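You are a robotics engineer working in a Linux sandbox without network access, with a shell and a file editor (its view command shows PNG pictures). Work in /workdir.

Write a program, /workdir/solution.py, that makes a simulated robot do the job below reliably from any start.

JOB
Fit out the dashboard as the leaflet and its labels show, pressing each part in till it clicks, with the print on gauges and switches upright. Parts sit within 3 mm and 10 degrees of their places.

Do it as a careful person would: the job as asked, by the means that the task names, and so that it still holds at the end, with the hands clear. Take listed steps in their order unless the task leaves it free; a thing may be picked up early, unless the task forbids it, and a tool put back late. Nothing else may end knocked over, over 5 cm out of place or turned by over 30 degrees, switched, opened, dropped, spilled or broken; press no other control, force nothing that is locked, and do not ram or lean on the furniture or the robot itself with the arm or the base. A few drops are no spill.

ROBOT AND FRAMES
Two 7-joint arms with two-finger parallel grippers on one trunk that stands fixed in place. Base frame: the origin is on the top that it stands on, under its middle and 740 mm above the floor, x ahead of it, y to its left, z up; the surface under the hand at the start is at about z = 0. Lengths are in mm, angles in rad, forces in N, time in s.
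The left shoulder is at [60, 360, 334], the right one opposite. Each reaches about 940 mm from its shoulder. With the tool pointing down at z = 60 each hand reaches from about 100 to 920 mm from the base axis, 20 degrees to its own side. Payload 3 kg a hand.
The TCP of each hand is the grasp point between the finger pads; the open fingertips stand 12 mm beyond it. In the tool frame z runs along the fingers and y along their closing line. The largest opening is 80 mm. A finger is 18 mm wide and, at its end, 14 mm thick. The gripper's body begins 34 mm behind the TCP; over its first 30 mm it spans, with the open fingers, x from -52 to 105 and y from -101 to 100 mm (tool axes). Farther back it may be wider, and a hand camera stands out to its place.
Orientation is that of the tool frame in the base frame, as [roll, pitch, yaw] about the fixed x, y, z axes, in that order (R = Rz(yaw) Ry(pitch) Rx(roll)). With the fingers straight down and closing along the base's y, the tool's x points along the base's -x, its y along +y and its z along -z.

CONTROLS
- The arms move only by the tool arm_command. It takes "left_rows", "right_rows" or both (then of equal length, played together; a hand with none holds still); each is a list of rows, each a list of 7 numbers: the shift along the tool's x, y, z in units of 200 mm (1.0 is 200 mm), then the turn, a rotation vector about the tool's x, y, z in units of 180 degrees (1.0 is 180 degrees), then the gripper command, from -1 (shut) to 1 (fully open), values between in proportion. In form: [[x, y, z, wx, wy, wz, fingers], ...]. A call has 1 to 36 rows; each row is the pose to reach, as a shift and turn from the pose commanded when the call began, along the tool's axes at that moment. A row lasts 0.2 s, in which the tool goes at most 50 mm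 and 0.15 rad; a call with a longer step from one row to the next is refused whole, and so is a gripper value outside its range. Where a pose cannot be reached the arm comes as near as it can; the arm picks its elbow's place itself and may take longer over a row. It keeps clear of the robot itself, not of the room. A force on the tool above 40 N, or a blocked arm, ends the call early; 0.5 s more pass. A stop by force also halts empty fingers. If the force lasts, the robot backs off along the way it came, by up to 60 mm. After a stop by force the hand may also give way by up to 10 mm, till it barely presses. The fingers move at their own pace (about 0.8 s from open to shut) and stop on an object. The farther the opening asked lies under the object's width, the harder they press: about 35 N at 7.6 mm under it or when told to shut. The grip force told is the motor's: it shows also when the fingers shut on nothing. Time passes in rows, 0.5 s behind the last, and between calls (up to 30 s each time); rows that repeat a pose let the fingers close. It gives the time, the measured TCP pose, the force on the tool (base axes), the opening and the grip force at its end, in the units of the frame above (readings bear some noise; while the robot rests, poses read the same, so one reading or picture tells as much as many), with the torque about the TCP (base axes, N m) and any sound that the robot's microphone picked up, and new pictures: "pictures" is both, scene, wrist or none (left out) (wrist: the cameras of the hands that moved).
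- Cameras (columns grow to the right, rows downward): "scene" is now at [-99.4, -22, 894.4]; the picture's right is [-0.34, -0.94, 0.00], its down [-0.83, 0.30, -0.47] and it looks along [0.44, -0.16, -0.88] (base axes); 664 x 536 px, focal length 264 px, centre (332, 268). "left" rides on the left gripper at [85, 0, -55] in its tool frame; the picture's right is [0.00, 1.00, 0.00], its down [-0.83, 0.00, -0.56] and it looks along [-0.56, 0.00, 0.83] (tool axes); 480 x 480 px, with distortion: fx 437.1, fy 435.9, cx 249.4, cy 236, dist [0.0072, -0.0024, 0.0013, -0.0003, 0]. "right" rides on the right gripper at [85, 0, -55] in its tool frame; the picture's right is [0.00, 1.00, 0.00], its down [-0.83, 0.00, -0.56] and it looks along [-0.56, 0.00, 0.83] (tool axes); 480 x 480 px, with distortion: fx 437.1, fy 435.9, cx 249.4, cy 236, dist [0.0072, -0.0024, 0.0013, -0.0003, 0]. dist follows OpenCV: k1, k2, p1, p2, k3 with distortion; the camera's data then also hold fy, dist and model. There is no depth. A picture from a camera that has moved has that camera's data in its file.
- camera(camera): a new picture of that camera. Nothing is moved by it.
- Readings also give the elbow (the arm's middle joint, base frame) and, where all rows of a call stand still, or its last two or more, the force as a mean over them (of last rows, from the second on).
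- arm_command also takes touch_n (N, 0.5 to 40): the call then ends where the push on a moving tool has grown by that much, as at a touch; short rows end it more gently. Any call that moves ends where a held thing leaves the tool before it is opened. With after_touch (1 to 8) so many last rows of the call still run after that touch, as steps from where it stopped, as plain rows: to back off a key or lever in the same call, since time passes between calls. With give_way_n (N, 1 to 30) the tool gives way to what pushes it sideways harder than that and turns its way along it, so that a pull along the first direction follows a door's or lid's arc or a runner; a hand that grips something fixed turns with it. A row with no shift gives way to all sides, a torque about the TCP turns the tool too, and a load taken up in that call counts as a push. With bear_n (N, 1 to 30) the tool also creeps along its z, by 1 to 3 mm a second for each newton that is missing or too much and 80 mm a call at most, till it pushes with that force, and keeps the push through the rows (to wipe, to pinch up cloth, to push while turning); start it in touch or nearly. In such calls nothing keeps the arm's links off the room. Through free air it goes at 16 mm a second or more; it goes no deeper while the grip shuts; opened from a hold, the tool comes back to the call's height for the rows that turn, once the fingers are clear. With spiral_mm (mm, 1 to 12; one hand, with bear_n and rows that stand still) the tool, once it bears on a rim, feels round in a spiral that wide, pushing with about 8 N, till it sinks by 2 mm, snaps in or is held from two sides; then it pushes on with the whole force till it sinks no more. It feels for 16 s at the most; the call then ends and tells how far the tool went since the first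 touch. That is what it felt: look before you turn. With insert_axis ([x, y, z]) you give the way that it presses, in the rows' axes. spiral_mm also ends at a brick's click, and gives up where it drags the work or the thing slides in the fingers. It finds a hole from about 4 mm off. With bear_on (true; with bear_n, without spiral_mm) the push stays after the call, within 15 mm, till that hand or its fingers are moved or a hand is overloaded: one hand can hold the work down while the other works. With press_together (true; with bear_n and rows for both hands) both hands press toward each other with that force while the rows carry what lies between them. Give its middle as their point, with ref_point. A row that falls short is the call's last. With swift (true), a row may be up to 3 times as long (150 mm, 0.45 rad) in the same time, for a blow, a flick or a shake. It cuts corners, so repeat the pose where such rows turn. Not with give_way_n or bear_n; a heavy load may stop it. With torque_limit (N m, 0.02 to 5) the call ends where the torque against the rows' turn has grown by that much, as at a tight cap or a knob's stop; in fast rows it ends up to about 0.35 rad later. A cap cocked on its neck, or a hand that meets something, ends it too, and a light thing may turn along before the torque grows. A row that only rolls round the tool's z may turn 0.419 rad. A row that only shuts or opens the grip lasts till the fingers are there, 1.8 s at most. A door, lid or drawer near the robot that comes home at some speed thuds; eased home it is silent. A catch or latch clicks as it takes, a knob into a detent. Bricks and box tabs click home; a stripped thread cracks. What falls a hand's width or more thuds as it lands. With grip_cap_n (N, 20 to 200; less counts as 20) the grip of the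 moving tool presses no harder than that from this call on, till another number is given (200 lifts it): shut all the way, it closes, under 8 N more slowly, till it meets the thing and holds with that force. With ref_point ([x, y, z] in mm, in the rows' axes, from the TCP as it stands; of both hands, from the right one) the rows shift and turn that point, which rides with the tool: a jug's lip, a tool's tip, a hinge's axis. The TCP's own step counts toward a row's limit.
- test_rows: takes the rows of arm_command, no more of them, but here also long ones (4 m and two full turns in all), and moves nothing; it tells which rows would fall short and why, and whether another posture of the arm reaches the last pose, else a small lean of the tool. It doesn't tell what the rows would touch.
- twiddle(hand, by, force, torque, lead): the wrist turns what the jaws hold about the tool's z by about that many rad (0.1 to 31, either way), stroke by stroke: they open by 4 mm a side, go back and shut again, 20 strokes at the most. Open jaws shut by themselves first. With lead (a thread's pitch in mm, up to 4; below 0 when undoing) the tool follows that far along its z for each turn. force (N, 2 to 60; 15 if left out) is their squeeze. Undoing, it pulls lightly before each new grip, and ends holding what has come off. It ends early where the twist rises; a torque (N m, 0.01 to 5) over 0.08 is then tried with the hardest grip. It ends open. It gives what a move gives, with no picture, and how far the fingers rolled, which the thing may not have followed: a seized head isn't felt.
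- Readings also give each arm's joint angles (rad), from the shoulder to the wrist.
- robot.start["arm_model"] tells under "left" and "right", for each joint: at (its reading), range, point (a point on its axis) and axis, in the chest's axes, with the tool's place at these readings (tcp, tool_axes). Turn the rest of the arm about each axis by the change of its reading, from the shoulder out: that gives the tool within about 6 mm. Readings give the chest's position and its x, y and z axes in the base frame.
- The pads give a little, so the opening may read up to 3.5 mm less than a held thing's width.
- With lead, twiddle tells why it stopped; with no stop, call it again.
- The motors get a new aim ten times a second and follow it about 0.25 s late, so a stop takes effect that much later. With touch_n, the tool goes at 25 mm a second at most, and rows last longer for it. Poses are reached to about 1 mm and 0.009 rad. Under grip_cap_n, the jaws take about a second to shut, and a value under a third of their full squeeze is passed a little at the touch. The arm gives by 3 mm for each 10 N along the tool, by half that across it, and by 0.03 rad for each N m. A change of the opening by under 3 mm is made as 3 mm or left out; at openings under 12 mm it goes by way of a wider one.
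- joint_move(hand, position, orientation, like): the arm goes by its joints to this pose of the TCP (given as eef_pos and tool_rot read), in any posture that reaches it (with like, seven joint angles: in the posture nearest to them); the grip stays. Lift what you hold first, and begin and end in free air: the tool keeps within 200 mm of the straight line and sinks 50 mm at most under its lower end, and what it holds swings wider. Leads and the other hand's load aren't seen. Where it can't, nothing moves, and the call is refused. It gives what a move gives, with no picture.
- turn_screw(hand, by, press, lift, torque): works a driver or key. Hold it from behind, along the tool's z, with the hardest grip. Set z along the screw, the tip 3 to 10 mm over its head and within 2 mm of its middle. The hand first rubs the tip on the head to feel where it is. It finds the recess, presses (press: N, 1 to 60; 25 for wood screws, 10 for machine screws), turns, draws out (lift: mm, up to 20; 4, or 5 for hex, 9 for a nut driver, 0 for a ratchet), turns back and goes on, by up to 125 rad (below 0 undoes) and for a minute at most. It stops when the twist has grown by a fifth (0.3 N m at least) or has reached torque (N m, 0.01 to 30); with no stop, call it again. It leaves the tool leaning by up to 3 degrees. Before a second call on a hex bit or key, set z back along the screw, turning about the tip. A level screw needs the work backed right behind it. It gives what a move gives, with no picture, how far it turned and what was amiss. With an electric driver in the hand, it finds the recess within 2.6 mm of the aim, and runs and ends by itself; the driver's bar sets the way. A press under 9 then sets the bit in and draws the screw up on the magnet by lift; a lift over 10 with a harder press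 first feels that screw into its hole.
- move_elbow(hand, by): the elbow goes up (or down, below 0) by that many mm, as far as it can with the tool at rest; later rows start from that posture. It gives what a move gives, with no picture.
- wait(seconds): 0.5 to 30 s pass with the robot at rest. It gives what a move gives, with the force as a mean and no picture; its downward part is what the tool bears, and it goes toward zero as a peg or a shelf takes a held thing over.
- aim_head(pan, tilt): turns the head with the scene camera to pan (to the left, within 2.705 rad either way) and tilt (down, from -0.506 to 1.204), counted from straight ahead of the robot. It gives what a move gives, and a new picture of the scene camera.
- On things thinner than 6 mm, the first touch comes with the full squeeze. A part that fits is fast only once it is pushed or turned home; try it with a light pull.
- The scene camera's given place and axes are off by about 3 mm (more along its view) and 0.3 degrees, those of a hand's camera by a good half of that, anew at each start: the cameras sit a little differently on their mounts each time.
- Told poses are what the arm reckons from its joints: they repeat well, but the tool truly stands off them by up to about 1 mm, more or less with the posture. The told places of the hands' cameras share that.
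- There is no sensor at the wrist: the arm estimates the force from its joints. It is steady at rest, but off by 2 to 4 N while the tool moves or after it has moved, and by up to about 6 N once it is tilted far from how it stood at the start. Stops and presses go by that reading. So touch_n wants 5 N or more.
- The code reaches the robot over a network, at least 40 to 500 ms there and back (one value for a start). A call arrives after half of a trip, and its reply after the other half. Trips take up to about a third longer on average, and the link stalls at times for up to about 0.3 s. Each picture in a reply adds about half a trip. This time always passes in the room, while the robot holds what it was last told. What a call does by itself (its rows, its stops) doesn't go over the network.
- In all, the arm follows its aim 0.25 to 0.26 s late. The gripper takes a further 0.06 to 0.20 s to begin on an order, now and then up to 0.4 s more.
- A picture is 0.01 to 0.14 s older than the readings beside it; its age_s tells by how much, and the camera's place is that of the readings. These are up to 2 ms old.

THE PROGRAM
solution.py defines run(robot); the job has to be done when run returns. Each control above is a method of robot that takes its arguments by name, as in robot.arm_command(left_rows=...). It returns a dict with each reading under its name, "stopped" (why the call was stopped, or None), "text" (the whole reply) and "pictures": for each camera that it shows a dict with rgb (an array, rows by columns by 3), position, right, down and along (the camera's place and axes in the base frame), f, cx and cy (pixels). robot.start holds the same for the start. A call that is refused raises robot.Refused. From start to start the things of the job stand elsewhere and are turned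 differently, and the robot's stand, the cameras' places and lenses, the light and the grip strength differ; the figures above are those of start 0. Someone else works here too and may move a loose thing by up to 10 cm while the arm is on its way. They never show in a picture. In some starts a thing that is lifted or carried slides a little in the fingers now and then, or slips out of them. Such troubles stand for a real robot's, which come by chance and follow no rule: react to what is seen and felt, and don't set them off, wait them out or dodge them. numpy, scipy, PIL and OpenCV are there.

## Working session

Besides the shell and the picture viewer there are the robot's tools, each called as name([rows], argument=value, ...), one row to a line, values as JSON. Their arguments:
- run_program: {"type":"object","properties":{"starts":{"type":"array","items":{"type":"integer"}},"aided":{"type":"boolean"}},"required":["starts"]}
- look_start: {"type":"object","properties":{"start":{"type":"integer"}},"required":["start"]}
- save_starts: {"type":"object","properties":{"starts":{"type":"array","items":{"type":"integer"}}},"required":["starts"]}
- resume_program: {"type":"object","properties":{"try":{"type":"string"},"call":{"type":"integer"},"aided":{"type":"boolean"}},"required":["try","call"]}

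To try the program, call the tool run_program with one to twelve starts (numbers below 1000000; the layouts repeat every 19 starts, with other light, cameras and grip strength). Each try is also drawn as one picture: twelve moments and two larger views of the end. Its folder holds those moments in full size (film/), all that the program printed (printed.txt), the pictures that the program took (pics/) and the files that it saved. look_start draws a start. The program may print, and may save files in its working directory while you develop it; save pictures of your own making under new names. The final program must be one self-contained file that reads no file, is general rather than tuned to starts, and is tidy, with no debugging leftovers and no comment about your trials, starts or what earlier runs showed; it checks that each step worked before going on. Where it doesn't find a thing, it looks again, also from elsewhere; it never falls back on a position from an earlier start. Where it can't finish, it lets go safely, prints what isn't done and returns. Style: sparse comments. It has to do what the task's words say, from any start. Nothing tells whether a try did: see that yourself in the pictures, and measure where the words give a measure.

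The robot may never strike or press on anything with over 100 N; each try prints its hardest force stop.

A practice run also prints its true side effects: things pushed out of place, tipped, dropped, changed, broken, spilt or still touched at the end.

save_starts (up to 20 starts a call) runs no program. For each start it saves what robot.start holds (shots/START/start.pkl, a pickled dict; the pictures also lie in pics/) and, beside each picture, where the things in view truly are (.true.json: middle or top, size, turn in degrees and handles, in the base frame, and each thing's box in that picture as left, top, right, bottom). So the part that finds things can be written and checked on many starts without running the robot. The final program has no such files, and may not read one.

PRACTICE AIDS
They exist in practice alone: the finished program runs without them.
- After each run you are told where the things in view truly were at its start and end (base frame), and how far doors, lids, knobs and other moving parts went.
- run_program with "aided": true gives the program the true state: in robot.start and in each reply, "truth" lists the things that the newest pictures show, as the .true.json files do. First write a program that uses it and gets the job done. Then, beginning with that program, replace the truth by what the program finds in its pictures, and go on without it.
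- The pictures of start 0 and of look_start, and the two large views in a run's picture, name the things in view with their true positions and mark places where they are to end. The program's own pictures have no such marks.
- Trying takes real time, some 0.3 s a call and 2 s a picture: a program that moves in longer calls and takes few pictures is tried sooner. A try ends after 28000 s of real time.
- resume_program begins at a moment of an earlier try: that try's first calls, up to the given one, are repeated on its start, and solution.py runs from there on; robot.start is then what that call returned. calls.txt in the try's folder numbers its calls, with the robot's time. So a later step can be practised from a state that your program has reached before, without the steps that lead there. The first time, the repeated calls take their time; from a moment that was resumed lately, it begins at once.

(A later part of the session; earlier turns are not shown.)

run_program(starts=[38,39,42,44,47,48,50,51,53,54,55,56])

```text
start 38: the program ran to its end; ended at 533 s after 345 calls; force stops 1, the hardest at 40 N; side effects: none; picture: runs/022_start38/film.png
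truly, at the start (base frame, mm): fuel gauge middle [213.0, 57.0, 20.0], turned -62.0 degrees; volt gauge middle [365.0, -52.0, 20.0], turned -32.0 degrees; trim gauge middle [263.0, -12.0, 20.0], turned -48.0 degrees; rocker switch middle [310.0, -129.0, 18.0], turned -73.0 degrees; blade fuse middle [506.0, -614.0, 19.0], turned -12.0 degrees; rocker switch middle [245.0, -168.0, 18.0], turned -16.0 degrees; blade fuse middle [612.0, -636.0, 19.0], turned -12.0 degrees; rocker switch middle [236.0, -99.0, 18.0], turned -39.0 degrees; blade fuse middle [436.0, -599.0, 19.0], turned -12.0 degrees; rocker switch middle [155.0, -176.0, 18.0], turned -22.0 degrees; blade fuse middle [577.0, -629.0, 19.0], turned -12.0 degrees; rocker switch middle [166.0, -28.0, 18.0], turned -20.0 degrees; blade fuse middle [471.0, -607.0, 19.0], turned -12.0 degrees; rocker switch middle [71.0, -131.0, 18.0], turned -20.0 degrees; blade fuse middle [541.0, -621.0, 19.0], turned -12.0 degrees; fuse cover middle [638.0, -516.0, 13.0], turned -40.0 degrees
truly, at the end (base frame, mm): fuel gauge middle [425.0, -183.0, 36.0], turned -44.0 degrees; volt gauge middle [477.0, -235.0, 36.0], turned -45.0 degrees; trim gauge middle [528.0, -286.0, 36.0], turned -45.0 degrees; rocker switch middle [359.0, -221.0, 42.0], turned -45.0 degrees; rocker switch middle [386.0, -249.0, 42.0], turned -45.0 degrees; rocker switch middle [414.0, -276.0, 42.0], turned -45.0 degrees; rocker switch middle [441.0, -304.0, 42.0], turned -45.0 degrees; rocker switch middle [469.0, -332.0, 42.0], turned -45.0 degrees; rocker switch middle [496.0, -359.0, 42.0], turned -46.0 degrees; fuse cover middle [378.0, -340.0, 59.0], turned -45.0 degrees; power outlet middle [578.0, -334.0, 33.0], turned -46.0 degrees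; outlet cap middle [578.0, -334.0, 58.0], turned -74.0 degrees; stop button middle [529.0, -392.0, 42.0], turned -58.0 degrees; panel leaflet middle [678.0, -106.0, 133.0], turned -49.0 degrees; fuse stand middle [524.0, -618.0, 8.0], turned -12.0 degrees
real 538 s, cpu 86 s
Not done: ['5 A fuse', '3 A fuse', '10 A fuse', '15 A fuse', '20 A fuse', '30 A fuse', 'outlet cap']

start 39: the program ran to its end; ended at 713 s after 430 calls; force stops 1, the hardest at 40 N; side effects: none; picture: runs/022_start39/film.png
truly, at the start (base frame, mm): fuel gauge middle [359.0, 51.0, 20.0], turned -35.0 degrees; volt gauge middle [444.0, -34.0, 20.0], turned -56.0 degrees; trim gauge middle [250.0, 33.0, 20.0], turned -52.0 degrees; rocker switch middle [274.0, -117.0, 18.0], turned -43.0 degrees; blade fuse middle [538.0, -588.0, 19.0], turned -21.0 degrees; rocker switch middle [226.0, -229.0, 18.0], turned -80.0 degrees; blade fuse middle [639.0, -626.0, 19.0], turned -21.0 degrees; rocker switch middle [309.0, -52.0, 18.0], turned -59.0 degrees; blade fuse middle [470.0, -563.0, 19.0], turned -21.0 degrees; rocker switch middle [208.0, -150.0, 18.0], turned -68.0 degrees; blade fuse middle [605.0, -613.0, 19.0], turned -21.0 degrees; rocker switch middle [135.0, -39.0, 18.0], turned -40.0 degrees; blade fuse middle [504.0, -575.0, 19.0], turned -21.0 degrees; rocker switch middle [73.0, -165.0, 18.0], turned -54.0 degrees; blade fuse middle [571.0, -601.0, 19.0], turned -21.0 degrees; fuse cover middle [711.0, -556.0, 13.0], turned -61.0 degrees
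truly, at the end (base frame, mm): fuel gauge middle [425.0, -183.0, 36.0], turned -45.0 degrees; volt gauge middle [477.0, -235.0, 36.0], turned -45.0 degrees; trim gauge middle [528.0, -286.0, 36.0], turned -45.0 degrees; rocker switch middle [359.0, -221.0, 42.0], turned -45.0 degrees; rocker switch middle [386.0, -249.0, 42.0], turned -45.0 degrees; rocker switch middle [414.0, -276.0, 42.0], turned -45.0 degrees; rocker switch middle [441.0, -304.0, 42.0], turned -46.0 degrees; rocker switch middle [469.0, -332.0, 42.0], turned -45.0 degrees; rocker switch middle [496.0, -359.0, 42.0], turned -45.0 degrees; fuse cover middle [378.0, -340.0, 59.0], turned -45.0 degrees; power outlet middle [578.0, -334.0, 33.0], turned -21.0 degrees; outlet cap middle [578.0, -334.0, 57.0], turned -23.0 degrees; stop button middle [529.0, -392.0, 42.0], turned -42.0 degrees; panel leaflet middle [745.0, -169.0, 133.0], turned -58.0 degrees; fuse stand middle [555.0, -594.0, 8.0], turned -21.0 degrees
real 594 s, cpu 61 s
Not done: []

start 42: the program ran to its end; ended at 746 s after 398 calls; force stops 2, the hardest at 40 N; side effects: none; picture: runs/022_start42/film.png
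truly, at the start (base frame, mm): fuel gauge middle [345.0, 71.0, 20.0], turned -41.0 degrees; volt gauge middle [431.0, -57.0, 20.0], turned -13.0 degrees; trim gauge middle [250.0, 13.0, 20.0], turned -49.0 degrees; rocker switch middle [338.0, -88.0, 18.0], turned -55.0 degrees; blade fuse middle [535.0, -604.0, 19.0], turned -68.0 degrees; rocker switch middle [213.0, -355.0, 18.0], turned -84.0 degrees; blade fuse middle [576.0, -704.0, 19.0], turned -68.0 degrees; rocker switch middle [314.0, -27.0, 18.0], turned -46.0 degrees; blade fuse middle [507.0, -538.0, 19.0], turned -68.0 degrees; rocker switch middle [203.0, -196.0, 18.0], turned -26.0 degrees; blade fuse middle [562.0, -671.0, 19.0], turned -68.0 degrees; rocker switch middle [232.0, -71.0, 18.0], turned -39.0 degrees; blade fuse middle [521.0, -571.0, 19.0], turned -68.0 degrees; rocker switch middle [135.0, -48.0, 18.0], turned -39.0 degrees; blade fuse middle [549.0, -638.0, 19.0], turned -68.0 degrees; fuse cover middle [690.0, -581.0, 13.0], turned -42.0 degrees
truly, at the end (base frame, mm): fuel gauge middle [425.0, -183.0, 36.0], turned -46.0 degrees; volt gauge middle [477.0, -235.0, 36.0], turned -45.0 degrees; trim gauge middle [528.0, -286.0, 36.0], turned -45.0 degrees; rocker switch middle [359.0, -221.0, 42.0], turned -45.0 degrees; rocker switch middle [386.0, -249.0, 42.0], turned -45.0 degrees; rocker switch middle [414.0, -276.0, 42.0], turned -45.0 degrees; rocker switch middle [441.0, -304.0, 42.0], turned -45.0 degrees; rocker switch middle [469.0, -332.0, 42.0], turned -45.0 degrees; rocker switch middle [496.0, -359.0, 42.0], turned -45.0 degrees; fuse cover middle [378.0, -340.0, 59.0], turned -45.0 degrees; power outlet middle [578.0, -334.0, 33.0], turned -24.0 degrees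; outlet cap middle [578.0, -334.0, 57.0], turned -41.0 degrees; stop button middle [529.0, -392.0, 42.0], turned -72.0 degrees; panel leaflet middle [711.0, -226.0, 133.0], turned -44.0 degrees; fuse stand middle [542.0, -621.0, 8.0], turned -67.0 degrees; bedding compound tin middle [233.0, 431.0, 60.0], turned -33.0 degrees
real 591 s, cpu 68 s
Not done: []

start 44: the program ran to its end; ended at 778 s after 383 calls; force stops 1, the hardest at 40 N; side effects: none; picture: runs/022_start44/film.png
truly, at the start (base frame, mm): fuel gauge middle [129.0, 16.0, 20.0], turned -76.0 degrees; volt gauge middle [360.0, -76.0, 20.0], turned -53.0 degrees; trim gauge middle [288.0, -20.0, 20.0], turned -43.0 degrees; rocker switch middle [307.0, -148.0, 18.0], turned -21.0 degrees; blade fuse middle [575.0, -548.0, 19.0], turned -25.0 degrees; rocker switch middle [190.0, -255.0, 18.0], turned -26.0 degrees; blade fuse middle [673.0, -595.0, 19.0], turned -25.0 degrees; rocker switch middle [243.0, -197.0, 18.0], turned -59.0 degrees; blade fuse middle [510.0, -518.0, 19.0], turned -25.0 degrees; rocker switch middle [109.0, -225.0, 18.0], turned -27.0 degrees; blade fuse middle [640.0, -579.0, 19.0], turned -25.0 degrees; rocker switch middle [182.0, -144.0, 18.0], turned -66.0 degrees; blade fuse middle [542.0, -533.0, 19.0], turned -25.0 degrees; rocker switch middle [115.0, -109.0, 18.0], turned -58.0 degrees; blade fuse middle [607.0, -564.0, 19.0], turned -25.0 degrees; fuse cover middle [700.0, -520.0, 13.0], turned -48.0 degrees
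truly, at the end (base frame, mm): fuel gauge middle [425.0, -183.0, 36.0], turned -44.0 degrees; volt gauge middle [477.0, -235.0, 36.0], turned -44.0 degrees; trim gauge middle [528.0, -286.0, 36.0], turned -46.0 degrees; rocker switch middle [359.0, -221.0, 42.0], turned -45.0 degrees; rocker switch middle [386.0, -249.0, 42.0], turned -45.0 degrees; rocker switch middle [414.0, -276.0, 42.0], turned -44.0 degrees; rocker switch middle [441.0, -304.0, 42.0], turned -45.0 degrees; rocker switch middle [469.0, -332.0, 42.0], turned -45.0 degrees; rocker switch middle [496.0, -359.0, 42.0], turned -45.0 degrees; fuse cover middle [378.0, -340.0, 59.0], turned -45.0 degrees; power outlet middle [578.0, -334.0, 33.0], turned -59.0 degrees; outlet cap middle [579.0, -333.0, 58.0], turned -48.0 degrees; stop button middle [529.0, -392.0, 42.0], turned -30.0 degrees; panel leaflet middle [627.0, -110.0, 133.0], turned -50.0 degrees; fuse stand middle [591.0, -556.0, 8.0], turned -25.0 degrees
real 591 s, cpu 52 s
Not done: ['outlet cap']

start 47: the program ran to its end; ended at 724 s after 373 calls; force stops 1, the hardest at 40 N; side effects: none; picture: runs/022_start47/film.png
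truly, at the start (base frame, mm): fuel gauge middle [115.0, 10.0, 20.0], turned -37.0 degrees; volt gauge middle [349.0, -86.0, 20.0], turned -45.0 degrees; trim gauge middle [304.0, 61.0, 20.0], turned -21.0 degrees; rocker switch middle [279.0, -133.0, 18.0], turned -81.0 degrees; rocker switch middle [196.0, -204.0, 18.0], turned -79.0 degrees; rocker switch middle [218.0, -88.0, 18.0], turned -45.0 degrees; rocker switch middle [165.0, -127.0, 18.0], turned -45.0 degrees; rocker switch middle [255.0, -10.0, 18.0], turned -32.0 degrees; rocker switch middle [102.0, -247.0, 18.0], turned -68.0 degrees; fuse cover middle [684.0, -578.0, 13.0], turned -74.0 degrees; power outlet middle [617.0, -428.0, 22.0], turned -62.0 degrees; outlet cap middle [763.0, -465.0, 9.0], turned -22.0 degrees; stop button middle [761.0, -374.0, 22.0], turned -44.0 degrees; panel leaflet middle [619.0, -68.0, 133.0], turned -28.0 degrees; fuse stand middle [532.0, -632.0, 8.0], turned -24.0 degrees
truly, at the end (base frame, mm): fuel gauge middle [425.0, -183.0, 36.0], turned -45.0 degrees; volt gauge middle [477.0, -235.0, 36.0], turned -45.0 degrees; trim gauge middle [528.0, -286.0, 36.0], turned -46.0 degrees; rocker switch middle [359.0, -221.0, 42.0], turned -45.0 degrees; rocker switch middle [386.0, -249.0, 42.0], turned -45.0 degrees; rocker switch middle [414.0, -276.0, 42.0], turned -45.0 degrees; rocker switch middle [441.0, -304.0, 42.0], turned -45.0 degrees; rocker switch middle [469.0, -332.0, 42.0], turned -45.0 degrees; rocker switch middle [102.0, -247.0, 18.0], turned -68.0 degrees; fuse cover middle [378.0, -340.0, 59.0], turned -45.0 degrees; power outlet middle [578.0, -334.0, 33.0], turned -62.0 degrees; outlet cap middle [578.0, -334.0, 58.0], turned -20.0 degrees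; stop button middle [529.0, -392.0, 42.0], turned -44.0 degrees; panel leaflet middle [619.0, -68.0, 133.0], turned -28.0 degrees; fuse stand middle [532.0, -632.0, 8.0], turned -24.0 degrees
real 622 s, cpu 87 s
Not done: ['PUMP switch']

start 48: the program ran to its end; ended at 706 s after 410 calls; force stops 1, the hardest at 40 N; side effects: none; picture: runs/022_start48/film.png
truly, at the start (base frame, mm): fuel gauge middle [109.0, 1.0, 20.0], turned -31.0 degrees; volt gauge middle [369.0, -44.0, 20.0], turned -39.0 degrees; trim gauge middle [260.0, 21.0, 20.0], turned -74.0 degrees; rocker switch middle [312.0, -148.0, 18.0], turned -63.0 degrees; blade fuse middle [569.0, -580.0, 19.0], turned -66.0 degrees; rocker switch middle [217.0, -242.0, 18.0], turned -15.0 degrees; blade fuse middle [613.0, -678.0, 19.0], turned -66.0 degrees; rocker switch middle [278.0, -79.0, 18.0], turned -30.0 degrees; blade fuse middle [539.0, -514.0, 19.0], turned -66.0 degrees; rocker switch middle [113.0, -175.0, 18.0], turned -25.0 degrees; blade fuse middle [598.0, -646.0, 19.0], turned -66.0 degrees; rocker switch middle [179.0, -41.0, 18.0], turned -41.0 degrees; blade fuse middle [554.0, -547.0, 19.0], turned -66.0 degrees; rocker switch middle [79.0, -124.0, 18.0], turned -59.0 degrees; blade fuse middle [584.0, -613.0, 19.0], turned -66.0 degrees; fuse cover middle [693.0, -564.0, 13.0], turned -38.0 degrees
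truly, at the end (base frame, mm): fuel gauge middle [425.0, -183.0, 36.0], turned -42.0 degrees; volt gauge middle [477.0, -235.0, 36.0], turned -43.0 degrees; trim gauge middle [528.0, -286.0, 36.0], turned -45.0 degrees; rocker switch middle [359.0, -221.0, 42.0], turned -45.0 degrees; rocker switch middle [386.0, -249.0, 42.0], turned -45.0 degrees; rocker switch middle [414.0, -276.0, 42.0], turned -45.0 degrees; rocker switch middle [441.0, -304.0, 42.0], turned -45.0 degrees; rocker switch middle [469.0, -332.0, 42.0], turned -45.0 degrees; rocker switch middle [496.0, -359.0, 42.0], turned -45.0 degrees; fuse cover middle [378.0, -340.0, 59.0], turned -45.0 degrees; power outlet middle [578.0, -334.0, 33.0], turned -14.0 degrees; outlet cap middle [578.0, -334.0, 58.0], turned -56.0 degrees; stop button middle [529.0, -392.0, 42.0], turned -61.0 degrees; panel leaflet middle [655.0, -86.0, 133.0], turned -47.0 degrees; fuse stand middle [576.0, -596.0, 8.0], turned -66.0 degrees
real 589 s, cpu 61 s
Not done: ['outlet cap']

start 50: the program ran to its end; ended at 729 s after 420 calls; force stops 0; side effects: none; picture: runs/022_start50/film.png
truly, at the start (base frame, mm): fuel gauge middle [818.0, 421.0, 20.0], turned -124.0 degrees; volt gauge middle [612.0, 226.0, 20.0], turned -115.0 degrees; trim gauge middle [638.0, 346.0, 20.0], turned -165.0 degrees; rocker switch middle [564.0, 391.0, 18.0], turned -142.0 degrees; rocker switch middle [374.0, 474.0, 18.0], turned -130.0 degrees; rocker switch middle [495.0, 462.0, 18.0], turned -139.0 degrees; rocker switch middle [428.0, 548.0, 18.0], turned -126.0 degrees; rocker switch middle [575.0, 518.0, 18.0], turned -150.0 degrees; rocker switch middle [683.0, 534.0, 18.0], turned -134.0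 degrees; fuse cover middle [192.0, 28.0, 13.0], turned -133.0 degrees; power outlet middle [327.0, 19.0, 22.0], turned -168.0 degrees; outlet cap middle [254.0, -44.0, 9.0], turned -117.0 degrees; stop button middle [268.0, -120.0, 22.0], turned -167.0 degrees; panel leaflet middle [557.0, -62.0, 133.0], turned -138.0 degrees
truly, at the end (base frame, mm): volt gauge middle [472.0, 231.0, 36.0], turned -136.0 degrees; trim gauge middle [421.0, 179.0, 36.0], turned -137.0 degrees; rocker switch middle [403.0, 266.0, 42.0], turned -135.0 degrees; rocker switch middle [375.0, 238.0, 42.0], turned -135.0 degrees; rocker switch middle [348.0, 211.0, 42.0], turned -135.0 degrees; fuse cover middle [367.0, 329.0, 59.0], turned -135.0 degrees; power outlet middle [373.0, 129.0, 33.0], turned -165.0 degrees; outlet cap middle [373.0, 129.0, 58.0], turned -89.0 degrees; stop button middle [315.0, 178.0, 42.0], turned -179.0 degrees; panel leaflet middle [557.0, -62.0, 133.0], turned -138.0 degrees; fuse stand middle [118.0, 154.0, 8.0], turned -121.0 degrees
real 608 s, cpu 77 s
Not done: ['10 A fuse']

start 51: the program ran to its end; ended at 765 s after 426 calls; force stops 1, the hardest at 40 N; side effects: none; picture: runs/022_start51/film.png
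truly, at the start (base frame, mm): fuel gauge middle [146.0, 43.0, 20.0], turned -30.0 degrees; volt gauge middle [360.0, -63.0, 20.0], turned -71.0 degrees; trim gauge middle [325.0, 44.0, 20.0], turned -67.0 degrees; rocker switch middle [294.0, -123.0, 18.0], turned -31.0 degrees; rocker switch middle [179.0, -213.0, 18.0], turned -65.0 degrees; rocker switch middle [253.0, -181.0, 18.0], turned -70.0 degrees; rocker switch middle [126.0, -256.0, 18.0], turned -59.0 degrees; rocker switch middle [222.0, -5.0, 18.0], turned -10.0 degrees; rocker switch middle [152.0, -123.0, 18.0], turned -25.0 degrees; fuse cover middle [676.0, -511.0, 13.0], turned -40.0 degrees; power outlet middle [721.0, -339.0, 22.0], turned -31.0 degrees; outlet cap middle [763.0, -510.0, 9.0], turned -58.0 degrees; stop button middle [812.0, -481.0, 22.0], turned -62.0 degrees; panel leaflet middle [691.0, -91.0, 133.0], turned -40.0 degrees; fuse stand middle [485.0, -600.0, 8.0], turned -18.0 degrees
truly, at the end (base frame, mm): fuel gauge middle [425.0, -183.0, 36.0], turned -41.0 degrees; volt gauge middle [312.0, -23.0, 20.0], turned -76.0 degrees; trim gauge middle [528.0, -286.0, 36.0], turned -44.0 degrees; rocker switch middle [359.0, -221.0, 42.0], turned -45.0 degrees; rocker switch middle [386.0, -249.0, 42.0], turned -45.0 degrees; rocker switch middle [414.0, -276.0, 42.0], turned -45.0 degrees; blade fuse middle [365.0, -326.0, 58.0], turned -45.0 degrees; rocker switch middle [441.0, -304.0, 42.0], turned -45.0 degrees; rocker switch middle [469.0, -332.0, 42.0], turned -45.0 degrees; blade fuse middle [419.0, -381.0, 59.0], turned -45.0 degrees; rocker switch middle [496.0, -359.0, 42.0], turned -45.0 degrees; fuse cover middle [378.0, -340.0, 59.0], turned -45.0 degrees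; power outlet middle [578.0, -334.0, 33.0], turned -31.0 degrees; outlet cap middle [578.0, -334.0, 57.0], turned -58.0 degrees; stop button middle [529.0, -392.0, 42.0], turned -63.0 degrees; panel leaflet middle [691.0, -91.0, 133.0], turned -40.0 degrees
real 631 s, cpu 80 s
Not done: ['VOLTS gauge']

start 53: the program ran to its end; ended at 812 s after 435 calls; force stops 1, the hardest at 40 N; side effects: none; picture: runs/022_start53/film.png
truly, at the start (base frame, mm): fuel gauge middle [158.0, 44.0, 20.0], turned -55.0 degrees; volt gauge middle [339.0, -52.0, 20.0], turned -56.0 degrees; trim gauge middle [305.0, 63.0, 20.0], turned -48.0 degrees; rocker switch middle [302.0, -161.0, 18.0], turned -43.0 degrees; blade fuse middle [575.0, -575.0, 19.0], turned -72.0 degrees; rocker switch middle [193.0, -291.0, 18.0], turned -22.0 degrees; blade fuse middle [609.0, -678.0, 19.0], turned -72.0 degrees; rocker switch middle [247.0, -79.0, 18.0], turned -33.0 degrees; blade fuse middle [552.0, -507.0, 19.0], turned -72.0 degrees; rocker switch middle [197.0, -204.0, 18.0], turned -65.0 degrees; blade fuse middle [597.0, -644.0, 19.0], turned -72.0 degrees; rocker switch middle [228.0, -10.0, 18.0], turned -81.0 degrees; blade fuse middle [564.0, -541.0, 19.0], turned -72.0 degrees; rocker switch middle [111.0, -223.0, 18.0], turned -56.0 degrees; blade fuse middle [586.0, -609.0, 19.0], turned -72.0 degrees; fuse cover middle [661.0, -498.0, 13.0], turned -51.0 degrees
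truly, at the end (base frame, mm): fuel gauge middle [425.0, -183.0, 36.0], turned -40.0 degrees; volt gauge middle [477.0, -235.0, 36.0], turned -42.0 degrees; trim gauge middle [528.0, -286.0, 36.0], turned -45.0 degrees; rocker switch middle [359.0, -221.0, 42.0], turned -45.0 degrees; rocker switch middle [386.0, -249.0, 42.0], turned -45.0 degrees; rocker switch middle [414.0, -276.0, 42.0], turned -45.0 degrees; rocker switch middle [441.0, -304.0, 42.0], turned -45.0 degrees; rocker switch middle [469.0, -332.0, 42.0], turned -46.0 degrees; rocker switch middle [111.0, -223.0, 18.0], turned -56.0 degrees; fuse cover middle [378.0, -340.0, 59.0], turned -45.0 degrees; power outlet middle [578.0, -334.0, 33.0], turned -29.0 degrees; outlet cap middle [578.0, -334.0, 58.0], turned -53.0 degrees; stop button middle [529.0, -392.0, 42.0], turned -13.0 degrees; panel leaflet middle [635.0, -75.0, 133.0], turned -55.0 degrees; fuse stand middle [581.0, -592.0, 8.0], turned -72.0 degrees
real 646 s, cpu 83 s
Not done: ['PUMP switch']

start 54: the program ran to its end; ended at 739 s after 463 calls; force stops 0; side effects: none; picture: runs/022_start54/film.png
truly, at the start (base frame, mm): fuel gauge middle [120.0, 24.0, 20.0], turned -81.0 degrees; volt gauge middle [327.0, -69.0, 20.0], turned -35.0 degrees; trim gauge middle [283.0, 16.0, 20.0], turned -46.0 degrees; rocker switch middle [280.0, -135.0, 18.0], turned -63.0 degrees; blade fuse middle [630.0, -546.0, 19.0], turned -45.0 degrees; rocker switch middle [224.0, -284.0, 18.0], turned -73.0 degrees; blade fuse middle [706.0, -623.0, 19.0], turned -45.0 degrees; rocker switch middle [227.0, -199.0, 18.0], turned -45.0 degrees; rocker switch middle [102.0, -221.0, 18.0], turned -81.0 degrees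; blade fuse middle [681.0, -597.0, 19.0], turned -45.0 degrees; rocker switch middle [183.0, -113.0, 18.0], turned -51.0 degrees; blade fuse middle [605.0, -520.0, 19.0], turned -45.0 degrees; rocker switch middle [69.0, -147.0, 18.0], turned -13.0 degrees; blade fuse middle [656.0, -572.0, 19.0], turned -45.0 degrees; fuse cover middle [702.0, -522.0, 13.0], turned -39.0 degrees; power outlet middle [714.0, -395.0, 22.0], turned -56.0 degrees
truly, at the end (base frame, mm): fuel gauge middle [425.0, -183.0, 36.0], turned -44.0 degrees; volt gauge middle [477.0, -235.0, 36.0], turned -47.0 degrees; trim gauge middle [528.0, -286.0, 36.0], turned -45.0 degrees; rocker switch middle [359.0, -221.0, 42.0], turned -46.0 degrees; rocker switch middle [386.0, -249.0, 42.0], turned -45.0 degrees; rocker switch middle [414.0, -276.0, 42.0], turned -45.0 degrees; blade fuse middle [364.0, -326.0, 58.0], turned -46.0 degrees; rocker switch middle [99.0, -222.0, 18.0], turned -80.0 degrees; rocker switch middle [469.0, -332.0, 42.0], turned -45.0 degrees; blade fuse middle [419.0, -381.0, 58.0], turned -45.0 degrees; rocker switch middle [70.0, -65.0, 18.0], turned -13.0 degrees; fuse cover middle [378.0, -340.0, 59.0], turned -45.0 degrees; power outlet middle [578.0, -334.0, 33.0], turned -51.0 degrees; outlet cap middle [578.0, -334.0, 57.0], turned -26.0 degrees; stop button middle [529.0, -392.0, 42.0], turned -27.0 degrees; panel leaflet middle [619.0, -128.0, 133.0], turned -41.0 degrees
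real 621 s, cpu 75 s
Not done: ['HORN switch', 'PUMP switch']

start 55: the program ran to its end; ended at 653 s after 376 calls; force stops 1, the hardest at 40 N; side effects: none; picture: runs/022_start55/film.png
truly, at the start (base frame, mm): fuel gauge middle [109.0, -19.0, 20.0], turned -63.0 degrees; volt gauge middle [382.0, -55.0, 20.0], turned -44.0 degrees; trim gauge middle [360.0, 44.0, 20.0], turned -75.0 degrees; rocker switch middle [342.0, -120.0, 18.0], turned -28.0 degrees; blade fuse middle [452.0, -589.0, 19.0], turned -39.0 degrees; rocker switch middle [222.0, -216.0, 18.0], turned -71.0 degrees; blade fuse middle [536.0, -657.0, 19.0], turned -39.0 degrees; rocker switch middle [295.0, -169.0, 18.0], turned -76.0 degrees; blade fuse middle [396.0, -544.0, 19.0], turned -39.0 degrees; rocker switch middle [196.0, -164.0, 18.0], turned -34.0 degrees; blade fuse middle [508.0, -634.0, 19.0], turned -39.0 degrees; rocker switch middle [228.0, 7.0, 18.0], turned -14.0 degrees; blade fuse middle [424.0, -567.0, 19.0], turned -39.0 degrees; rocker switch middle [59.0, -163.0, 18.0], turned -25.0 degrees; blade fuse middle [480.0, -612.0, 19.0], turned -39.0 degrees; fuse cover middle [622.0, -582.0, 13.0], turned -72.0 degrees
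truly, at the end (base frame, mm): fuel gauge middle [425.0, -183.0, 36.0], turned -42.0 degrees; volt gauge middle [477.0, -235.0, 36.0], turned -44.0 degrees; trim gauge middle [528.0, -286.0, 36.0], turned -46.0 degrees; rocker switch middle [359.0, -221.0, 42.0], turned -45.0 degrees; rocker switch middle [386.0, -249.0, 42.0], turned -45.0 degrees; rocker switch middle [414.0, -276.0, 42.0], turned -45.0 degrees; rocker switch middle [441.0, -304.0, 42.0], turned -45.0 degrees; rocker switch middle [469.0, -332.0, 44.0], turned -46.0 degrees; rocker switch middle [496.0, -359.0, 42.0], turned -45.0 degrees; fuse cover middle [378.0, -340.0, 59.0], turned -45.0 degrees; power outlet middle [578.0, -334.0, 33.0], turned -12.0 degrees; outlet cap middle [579.0, -334.0, 58.0], turned -24.0 degrees; stop button middle [529.0, -392.0, 42.0], turned -20.0 degrees; panel leaflet middle [680.0, -77.0, 133.0], turned -46.0 degrees; fuse stand middle [466.0, -601.0, 8.0], turned -39.0 degrees
real 541 s, cpu 54 s
Not done: ['outlet cap']

start 56: the program ran to its end; ended at 805 s after 424 calls; force stops 1, the hardest at 40 N; side effects: none; picture: runs/022_start56/film.png
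truly, at the start (base frame, mm): fuel gauge middle [184.0, 60.0, 20.0], turned -28.0 degrees; volt gauge middle [357.0, -59.0, 20.0], turned -63.0 degrees; trim gauge middle [302.0, 62.0, 20.0], turned -40.0 degrees; rocker switch middle [294.0, -163.0, 18.0], turned -44.0 degrees; blade fuse middle [613.0, -586.0, 19.0], turned -74.0 degrees; rocker switch middle [201.0, -321.0, 18.0], turned -38.0 degrees; blade fuse middle [642.0, -690.0, 19.0], turned -74.0 degrees; rocker switch middle [200.0, -231.0, 18.0], turned -34.0 degrees; rocker switch middle [151.0, -143.0, 18.0], turned -42.0 degrees; blade fuse middle [632.0, -655.0, 19.0], turned -74.0 degrees; rocker switch middle [267.0, -12.0, 18.0], turned -65.0 degrees; blade fuse middle [603.0, -551.0, 19.0], turned -74.0 degrees; rocker switch middle [229.0, -140.0, 18.0], turned -65.0 degrees; blade fuse middle [623.0, -621.0, 19.0], turned -74.0 degrees; fuse cover middle [671.0, -492.0, 13.0], turned -49.0 degrees; power outlet middle [708.0, -303.0, 22.0], turned -45.0 degrees
truly, at the end (base frame, mm): fuel gauge middle [425.0, -183.0, 36.0], turned -45.0 degrees; volt gauge middle [477.0, -235.0, 36.0], turned -42.0 degrees; trim gauge middle [528.0, -286.0, 36.0], turned -45.0 degrees; rocker switch middle [359.0, -221.0, 42.0], turned -44.0 degrees; rocker switch middle [388.0, -247.0, 55.0], turned -45.0 degrees; rocker switch middle [414.0, -276.0, 42.0], turned -44.0 degrees; rocker switch middle [441.0, -304.0, 42.0], turned -45.0 degrees; rocker switch middle [469.0, -332.0, 42.0], turned -45.0 degrees; rocker switch middle [496.0, -359.0, 42.0], turned -45.0 degrees; fuse cover middle [378.0, -340.0, 59.0], turned -45.0 degrees; power outlet middle [578.0, -334.0, 33.0], turned -44.0 degrees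; outlet cap middle [578.0, -334.0, 57.0], turned -19.0 degrees; stop button middle [529.0, -392.0, 42.0], turned -45.0 degrees; panel leaflet middle [602.0, -51.0, 133.0], turned -52.0 degrees; fuse stand middle [618.0, -603.0, 8.0], turned -74.0 degrees
real 638 s, cpu 68 s
Not done: ['ANCHOR switch']
```

```bash
cd /workdir; for s in 38 39 42 44 47 48 50 51 53 54 55 56; do echo == $s; grep -E "TROUBLE|!|LOST|SLIP|SLID|refused|unlike|barred|shut on|RELAY|skew \[|missing ." runs/022_start$s/log.txt | sed 's/(the readings.*//; s/the commanded pose.*//' | cut -c1-130 | uniq | head -14; done
```

```text
== 38
    ! arm_command stopped in row 3 (right hand): the held thing left the tool; 
SLIP VOLTS gauge at [365.2 -51.   78.  -33.2] call 36 from [   0.    0.   38. -120.]
TROUBLE the VOLTS gauge slipped out (call 38)
  LOST ANCHOR switch at [ 701.9 -800.1    0.    45.3]
TROUBLE the fingers missed the PUMP switch (call 196)
  LOST PUMP switch at [  71.7 -129.5   -0.5  -19.7]
TROUBLE the fuses cannot be told apart (call 220)
TROUBLE the fuses cannot be told apart (call 221)
TROUBLE the fuses cannot be told apart (call 222)
TROUBLE the fuses cannot be told apart (call 223)
TROUBLE the fuses cannot be told apart (call 224)
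TROUBLE the fuses cannot be told apart (call 225)
TROUBLE the fuses cannot be told apart (call 226)
TROUBLE the fuses cannot be told apart (call 227)
== 39
    ! arm_command stopped in row 3 (left hand): the force on the tool passed its limit at 40 N 
TROUBLE the fingers missed the PUMP switch (call 190)
TROUBLE the fingers missed the PUMP switch (call 197)
TROUBLE the fingers missed the PUMP switch (call 204)
TROUBLE the fingers missed the PUMP switch (call 211)
  hand 0.43 [0.9 0.2 1.8] [ 0.2  0.4 -0.1] slid 0.72 [-1.6 -0.2  4.3] [ 1.5 -0.9 -0.3] width 40.7 SLID
    ! arm_command stopped in row 3 (right hand): the held thing left the tool; 
SLIP fuse cover at [ 711.7 -557.    78.2  -61.8] call 345 from [42. -0. 24. -0.]
TROUBLE the fuse cover slipped out (call 347)
== 42
    ! arm_command stopped in row 3 (right hand): the force on the tool passed its limit at 40 N 
ANCHOR switch: t 171 right cost 14.2 head 180 lean 12 skew [0.0, 0.0, 0.42] 
  LOST ANCHOR switch at [ 695.5 -444.     0.    75. ]
  LOST ANCHOR switch at [ 738.7 -868.9    0.   -15.1]
TROUBLE the ANCHOR switch is out of reach (call 97)
TROUBLE the fingers missed the HORN switch (call 155)
  LOST HORN switch at [ 203.2 -195.9   -0.9  -26.4]
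    ! arm_command stopped in row 3 (right hand): the force on the tool passed its limit at 40 N 
== 44
  hand 0.62 [0.1 0.8 0.1] [ 0.2  0.1 -0.1] slid 0.78 [0.  0.5 0.1] [ 0.6  0.7 -0.6] width 4.6 SLID
  hand 0.54 [-0.1  0.9  0.3] [ 0.1  0.  -0.2] slid 0.69 [-0.5  1.1  0.7] [ 0.5 -0.3 -0.9] width 4.1 SLID
    ! arm_command stopped in row 3 (right hand): the force on the tool passed its limit at 40 N 
  shut on it 29.9
TROUBLE the outlet cap did not click (call 383)
== 47
    unlike right [-0.54, -0.0, 0.54, 0.0, -0.01, -0.0, 0.01]
PUMP switch: t 316 left cost 26.4 head 360 lean -33 skew [0.0, 0.0, -0.42] RELAY
TROUBLE the PUMP switch is out of reach (call 176)
TROUBLE the PUMP switch is out of reach (call 181)
TROUBLE the PUMP switch is out of reach (call 182)
TROUBLE the PUMP switch is out of reach (call 183)
TROUBLE the PUMP switch is out of reach (call 184)
TROUBLE the PUMP switch is out of reach (call 185)
TROUBLE the PUMP switch is out of reach (call 186)
    ! arm_command stopped in row 3 (right hand): the force on the tool passed its limit at 40 N 
== 48
TROUBLE the fingers missed the VOLTS gauge (call 36)
  LOST VOLTS gauge at [367.  -43.8  -1.5 -39.2]
  barred right hand would fall short: row 4 (row 4: joint 4 at its end (1 is at the shoulder); short by 12.0 mm and 0.0 rad; anoth
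  barred right hand would fall short: row 3, 4, 5, 6, 7, 8 (row 3: joint 4 at its end (1 is at the shoulder); short by 6.0 mm and 
TROUBLE the fingers missed the PUMP switch (call 205)
  hand 0.23 [-0.5  0.1 -0.2] [-0.   0.2 -0. ] slid 0.60 [0.7 0.2 5.8] [-0.  -7.6 -0. ] width 29.5 SLID
    ! arm_command stopped in row 2 (right hand): the force on the tool passed its limit at 40 N 
  shut on it 30.5
TROUBLE the outlet cap did not click (call 408)
== 50
10 A fuse: t 374 right cost 20.9 head 360 lean 48 skew [-0.26, 0.0, 0.0] 
TROUBLE the fingers missed the 10 A fuse (call 226)
10 A fuse: t 391 right cost 20.2 head 360 lean 48 skew [-0.26, 0.0, 0.0] 
TROUBLE the fingers missed the 10 A fuse (call 232)
10 A fuse: t 400 right cost 20.2 head 360 lean 48 skew [-0.26, 0.0, 0.0] 
TROUBLE the fingers missed the 10 A fuse (call 238)
10 A fuse: t 409 right cost 20.2 head 360 lean 48 skew [-0.26, 0.0, 0.0] 
TROUBLE the fingers missed the 10 A fuse (call 244)
10 A fuse: t 418 right cost 20.1 head 360 lean 48 skew [-0.26, 0.0, 0.0] 
TROUBLE the fingers missed the 10 A fuse (call 250)
10 A fuse: t 427 right cost 20.1 head 360 lean 48 skew [-0.26, 0.0, 0.0] 
TROUBLE the fingers missed the 10 A fuse (call 256)
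10 A fuse: t 436 right cost 20.1 head 360 lean 48 skew [-0.26, 0.0, 0.0] 
TROUBLE the fingers missed the 10 A fuse (call 262)
== 51
    unlike right [0.78, -0.0, -0.78, 0.01, -0.01, -0.01, 0.01]
    ! arm_command stopped in row 3 (right hand): the force on the tool passed its limit at 40 N 
TROUBLE the fingers missed the VOLTS gauge (call 41)
  LOST VOLTS gauge at [359.5 -61.7  -0.8 -70.7]
  LOST VOLTS gauge at [311.7 -21.5  -3.4 -76.9]
  LOST VOLTS gauge at [312.2 -21.6  -3.4 -77.7]
  LOST VOLTS gauge at [312.1 -22.   -3.4 -78.1]
  LOST VOLTS gauge at [311.8 -21.6  -3.6 -78.1]
  LOST VOLTS gauge at [311.9 -22.1  -3.3 -78.6]
HORN switch: t 262 left cost 20.7 head 90 lean -33 skew [0.0, 0.0, 0.42] RELAY
HORN switch: t 272 left cost 12.5 head 270 lean -33 skew [0.0, 0.0, 0.42] 
TROUBLE the fingers missed the HORN switch (call 164)
HORN switch: t 288 left cost 13.2 head 270 lean -33 skew [0.0, 0.0, 0.42] 
  barred left hand would fall short: row 4 (row 4: the arm would meet the robot's body; short by 7.0 mm and 0.0 rad; no clear post
== 53
  LOST FUEL gauge at [157.   41.3   0.  -44.6]
    unlike right [-0.51, 0.01, 0.51, -0.0, 0.0, 0.0, 0.0]
    ! arm_command stopped in row 2 (right hand): the force on the tool passed its limit at 40 N 
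  LOST ANCHOR switch at [ 191.1 -293.3    0.   -14.6]
  LOST PUMP switch at [ 111.2 -223.1   -0.   -56.4]
  LOST PUMP switch at [ 110.9 -223.    -0.   -55.8]
  LOST PUMP switch at [ 110.7 -222.6   -0.1  -55.7]
  LOST PUMP switch at [ 110.4 -222.9   -0.1  -55.6]
  LOST PUMP switch at [ 110.4 -222.7   -0.   -55.7]
  LOST PUMP switch at [ 110.5 -223.1   -0.   -55.7]
  LOST PUMP switch at [ 110.7 -222.8   -0.1  -55.8]
  LOST PUMP switch at [ 110.4 -223.1   -0.   -55.6]
    ! arm_command heard: pop
== 54
TROUBLE the fingers missed the HORN switch (call 152)
TROUBLE the fingers missed the HORN switch (call 159)
TROUBLE the fingers missed the HORN switch (call 166)
TROUBLE the fingers missed the HORN switch (call 173)
  barred left hand would fall short: row 7, 8 (row 7: the arm would meet the robot's body; short by 10.0 mm and 0.0 rad; another p
TROUBLE the fingers missed the HORN switch (call 183)
TROUBLE the fingers missed the HORN switch (call 190)
TROUBLE the fingers missed the HORN switch (call 197)
TROUBLE the fingers missed the PUMP switch (call 227)
  LOST PUMP switch at [  68.  -147.4    1.1  -13.4]
TROUBLE the fingers missed the PUMP switch (call 239)
TROUBLE the fingers missed the PUMP switch (call 246)
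TROUBLE the fingers missed the PUMP switch (call 253)
TROUBLE the fingers missed the PUMP switch (call 260)
== 55
    ! arm_command heard: pop
    ! arm_command stopped in row 3 (right hand): the force on the tool passed its limit at 40 N 
  shut on it 30.0
TROUBLE the outlet cap did not click (call 376)
== 56
    ! arm_command stopped in row 3 (right hand): the held thing left the tool; 
SLIP FUEL gauge at [183.7  59.8  78.9 -28. ] call 19 from [  0.   0.  38. -60.]
TROUBLE the FUEL gauge slipped out (call 21)
    ! arm_command stopped in row 3 (right hand): the force on the tool passed its limit at 40 N 
TROUBLE the fingers missed the NAV switch (call 100)
  LOST NAV switch at [ 294.6 -162.4   -0.4  -44.6]
  hand 0.54 [0.4 0.  2.1] [-0.4 -0.2  0.3] slid 0.70 [-0.8 -0.2  3.2] [-1.   0.3  0.7] width 41.0 SLID
  hand 0.66 [-0.4  0.2  0.4] [-0.   0.1  0. ] slid 0.85 [0.8 0.2 1.9] [-0.1 -8.1 -0. ] width 21.6 SLID
TROUBLE the ANCHOR switch did not click (call 149)
TROUBLE the fingers missed the PUMP switch (call 220)
  hand 0.57 [0.5 0.8 0.7] [ 0.5  0.1 -0.2] slid 0.75 [0.9 1.  0.7] [ 1.3 -0.4 -0.8] width 40.7 SLID
  hand 0.39 [-0.2  0.9  0.1] [ 0.1  0.1 -0. ] slid 0.66 [4.4 0.5 1. ] [  0.1 -15.   -0. ] width 29.2 SLID
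  hand 0.57 [ 0.7 -0.2  0. ] [-0.  -0.6 -0. ] slid 0.76 [-0.2 -0.2  0.6] [-0. -3. -0.] width 30.2 SLID
```

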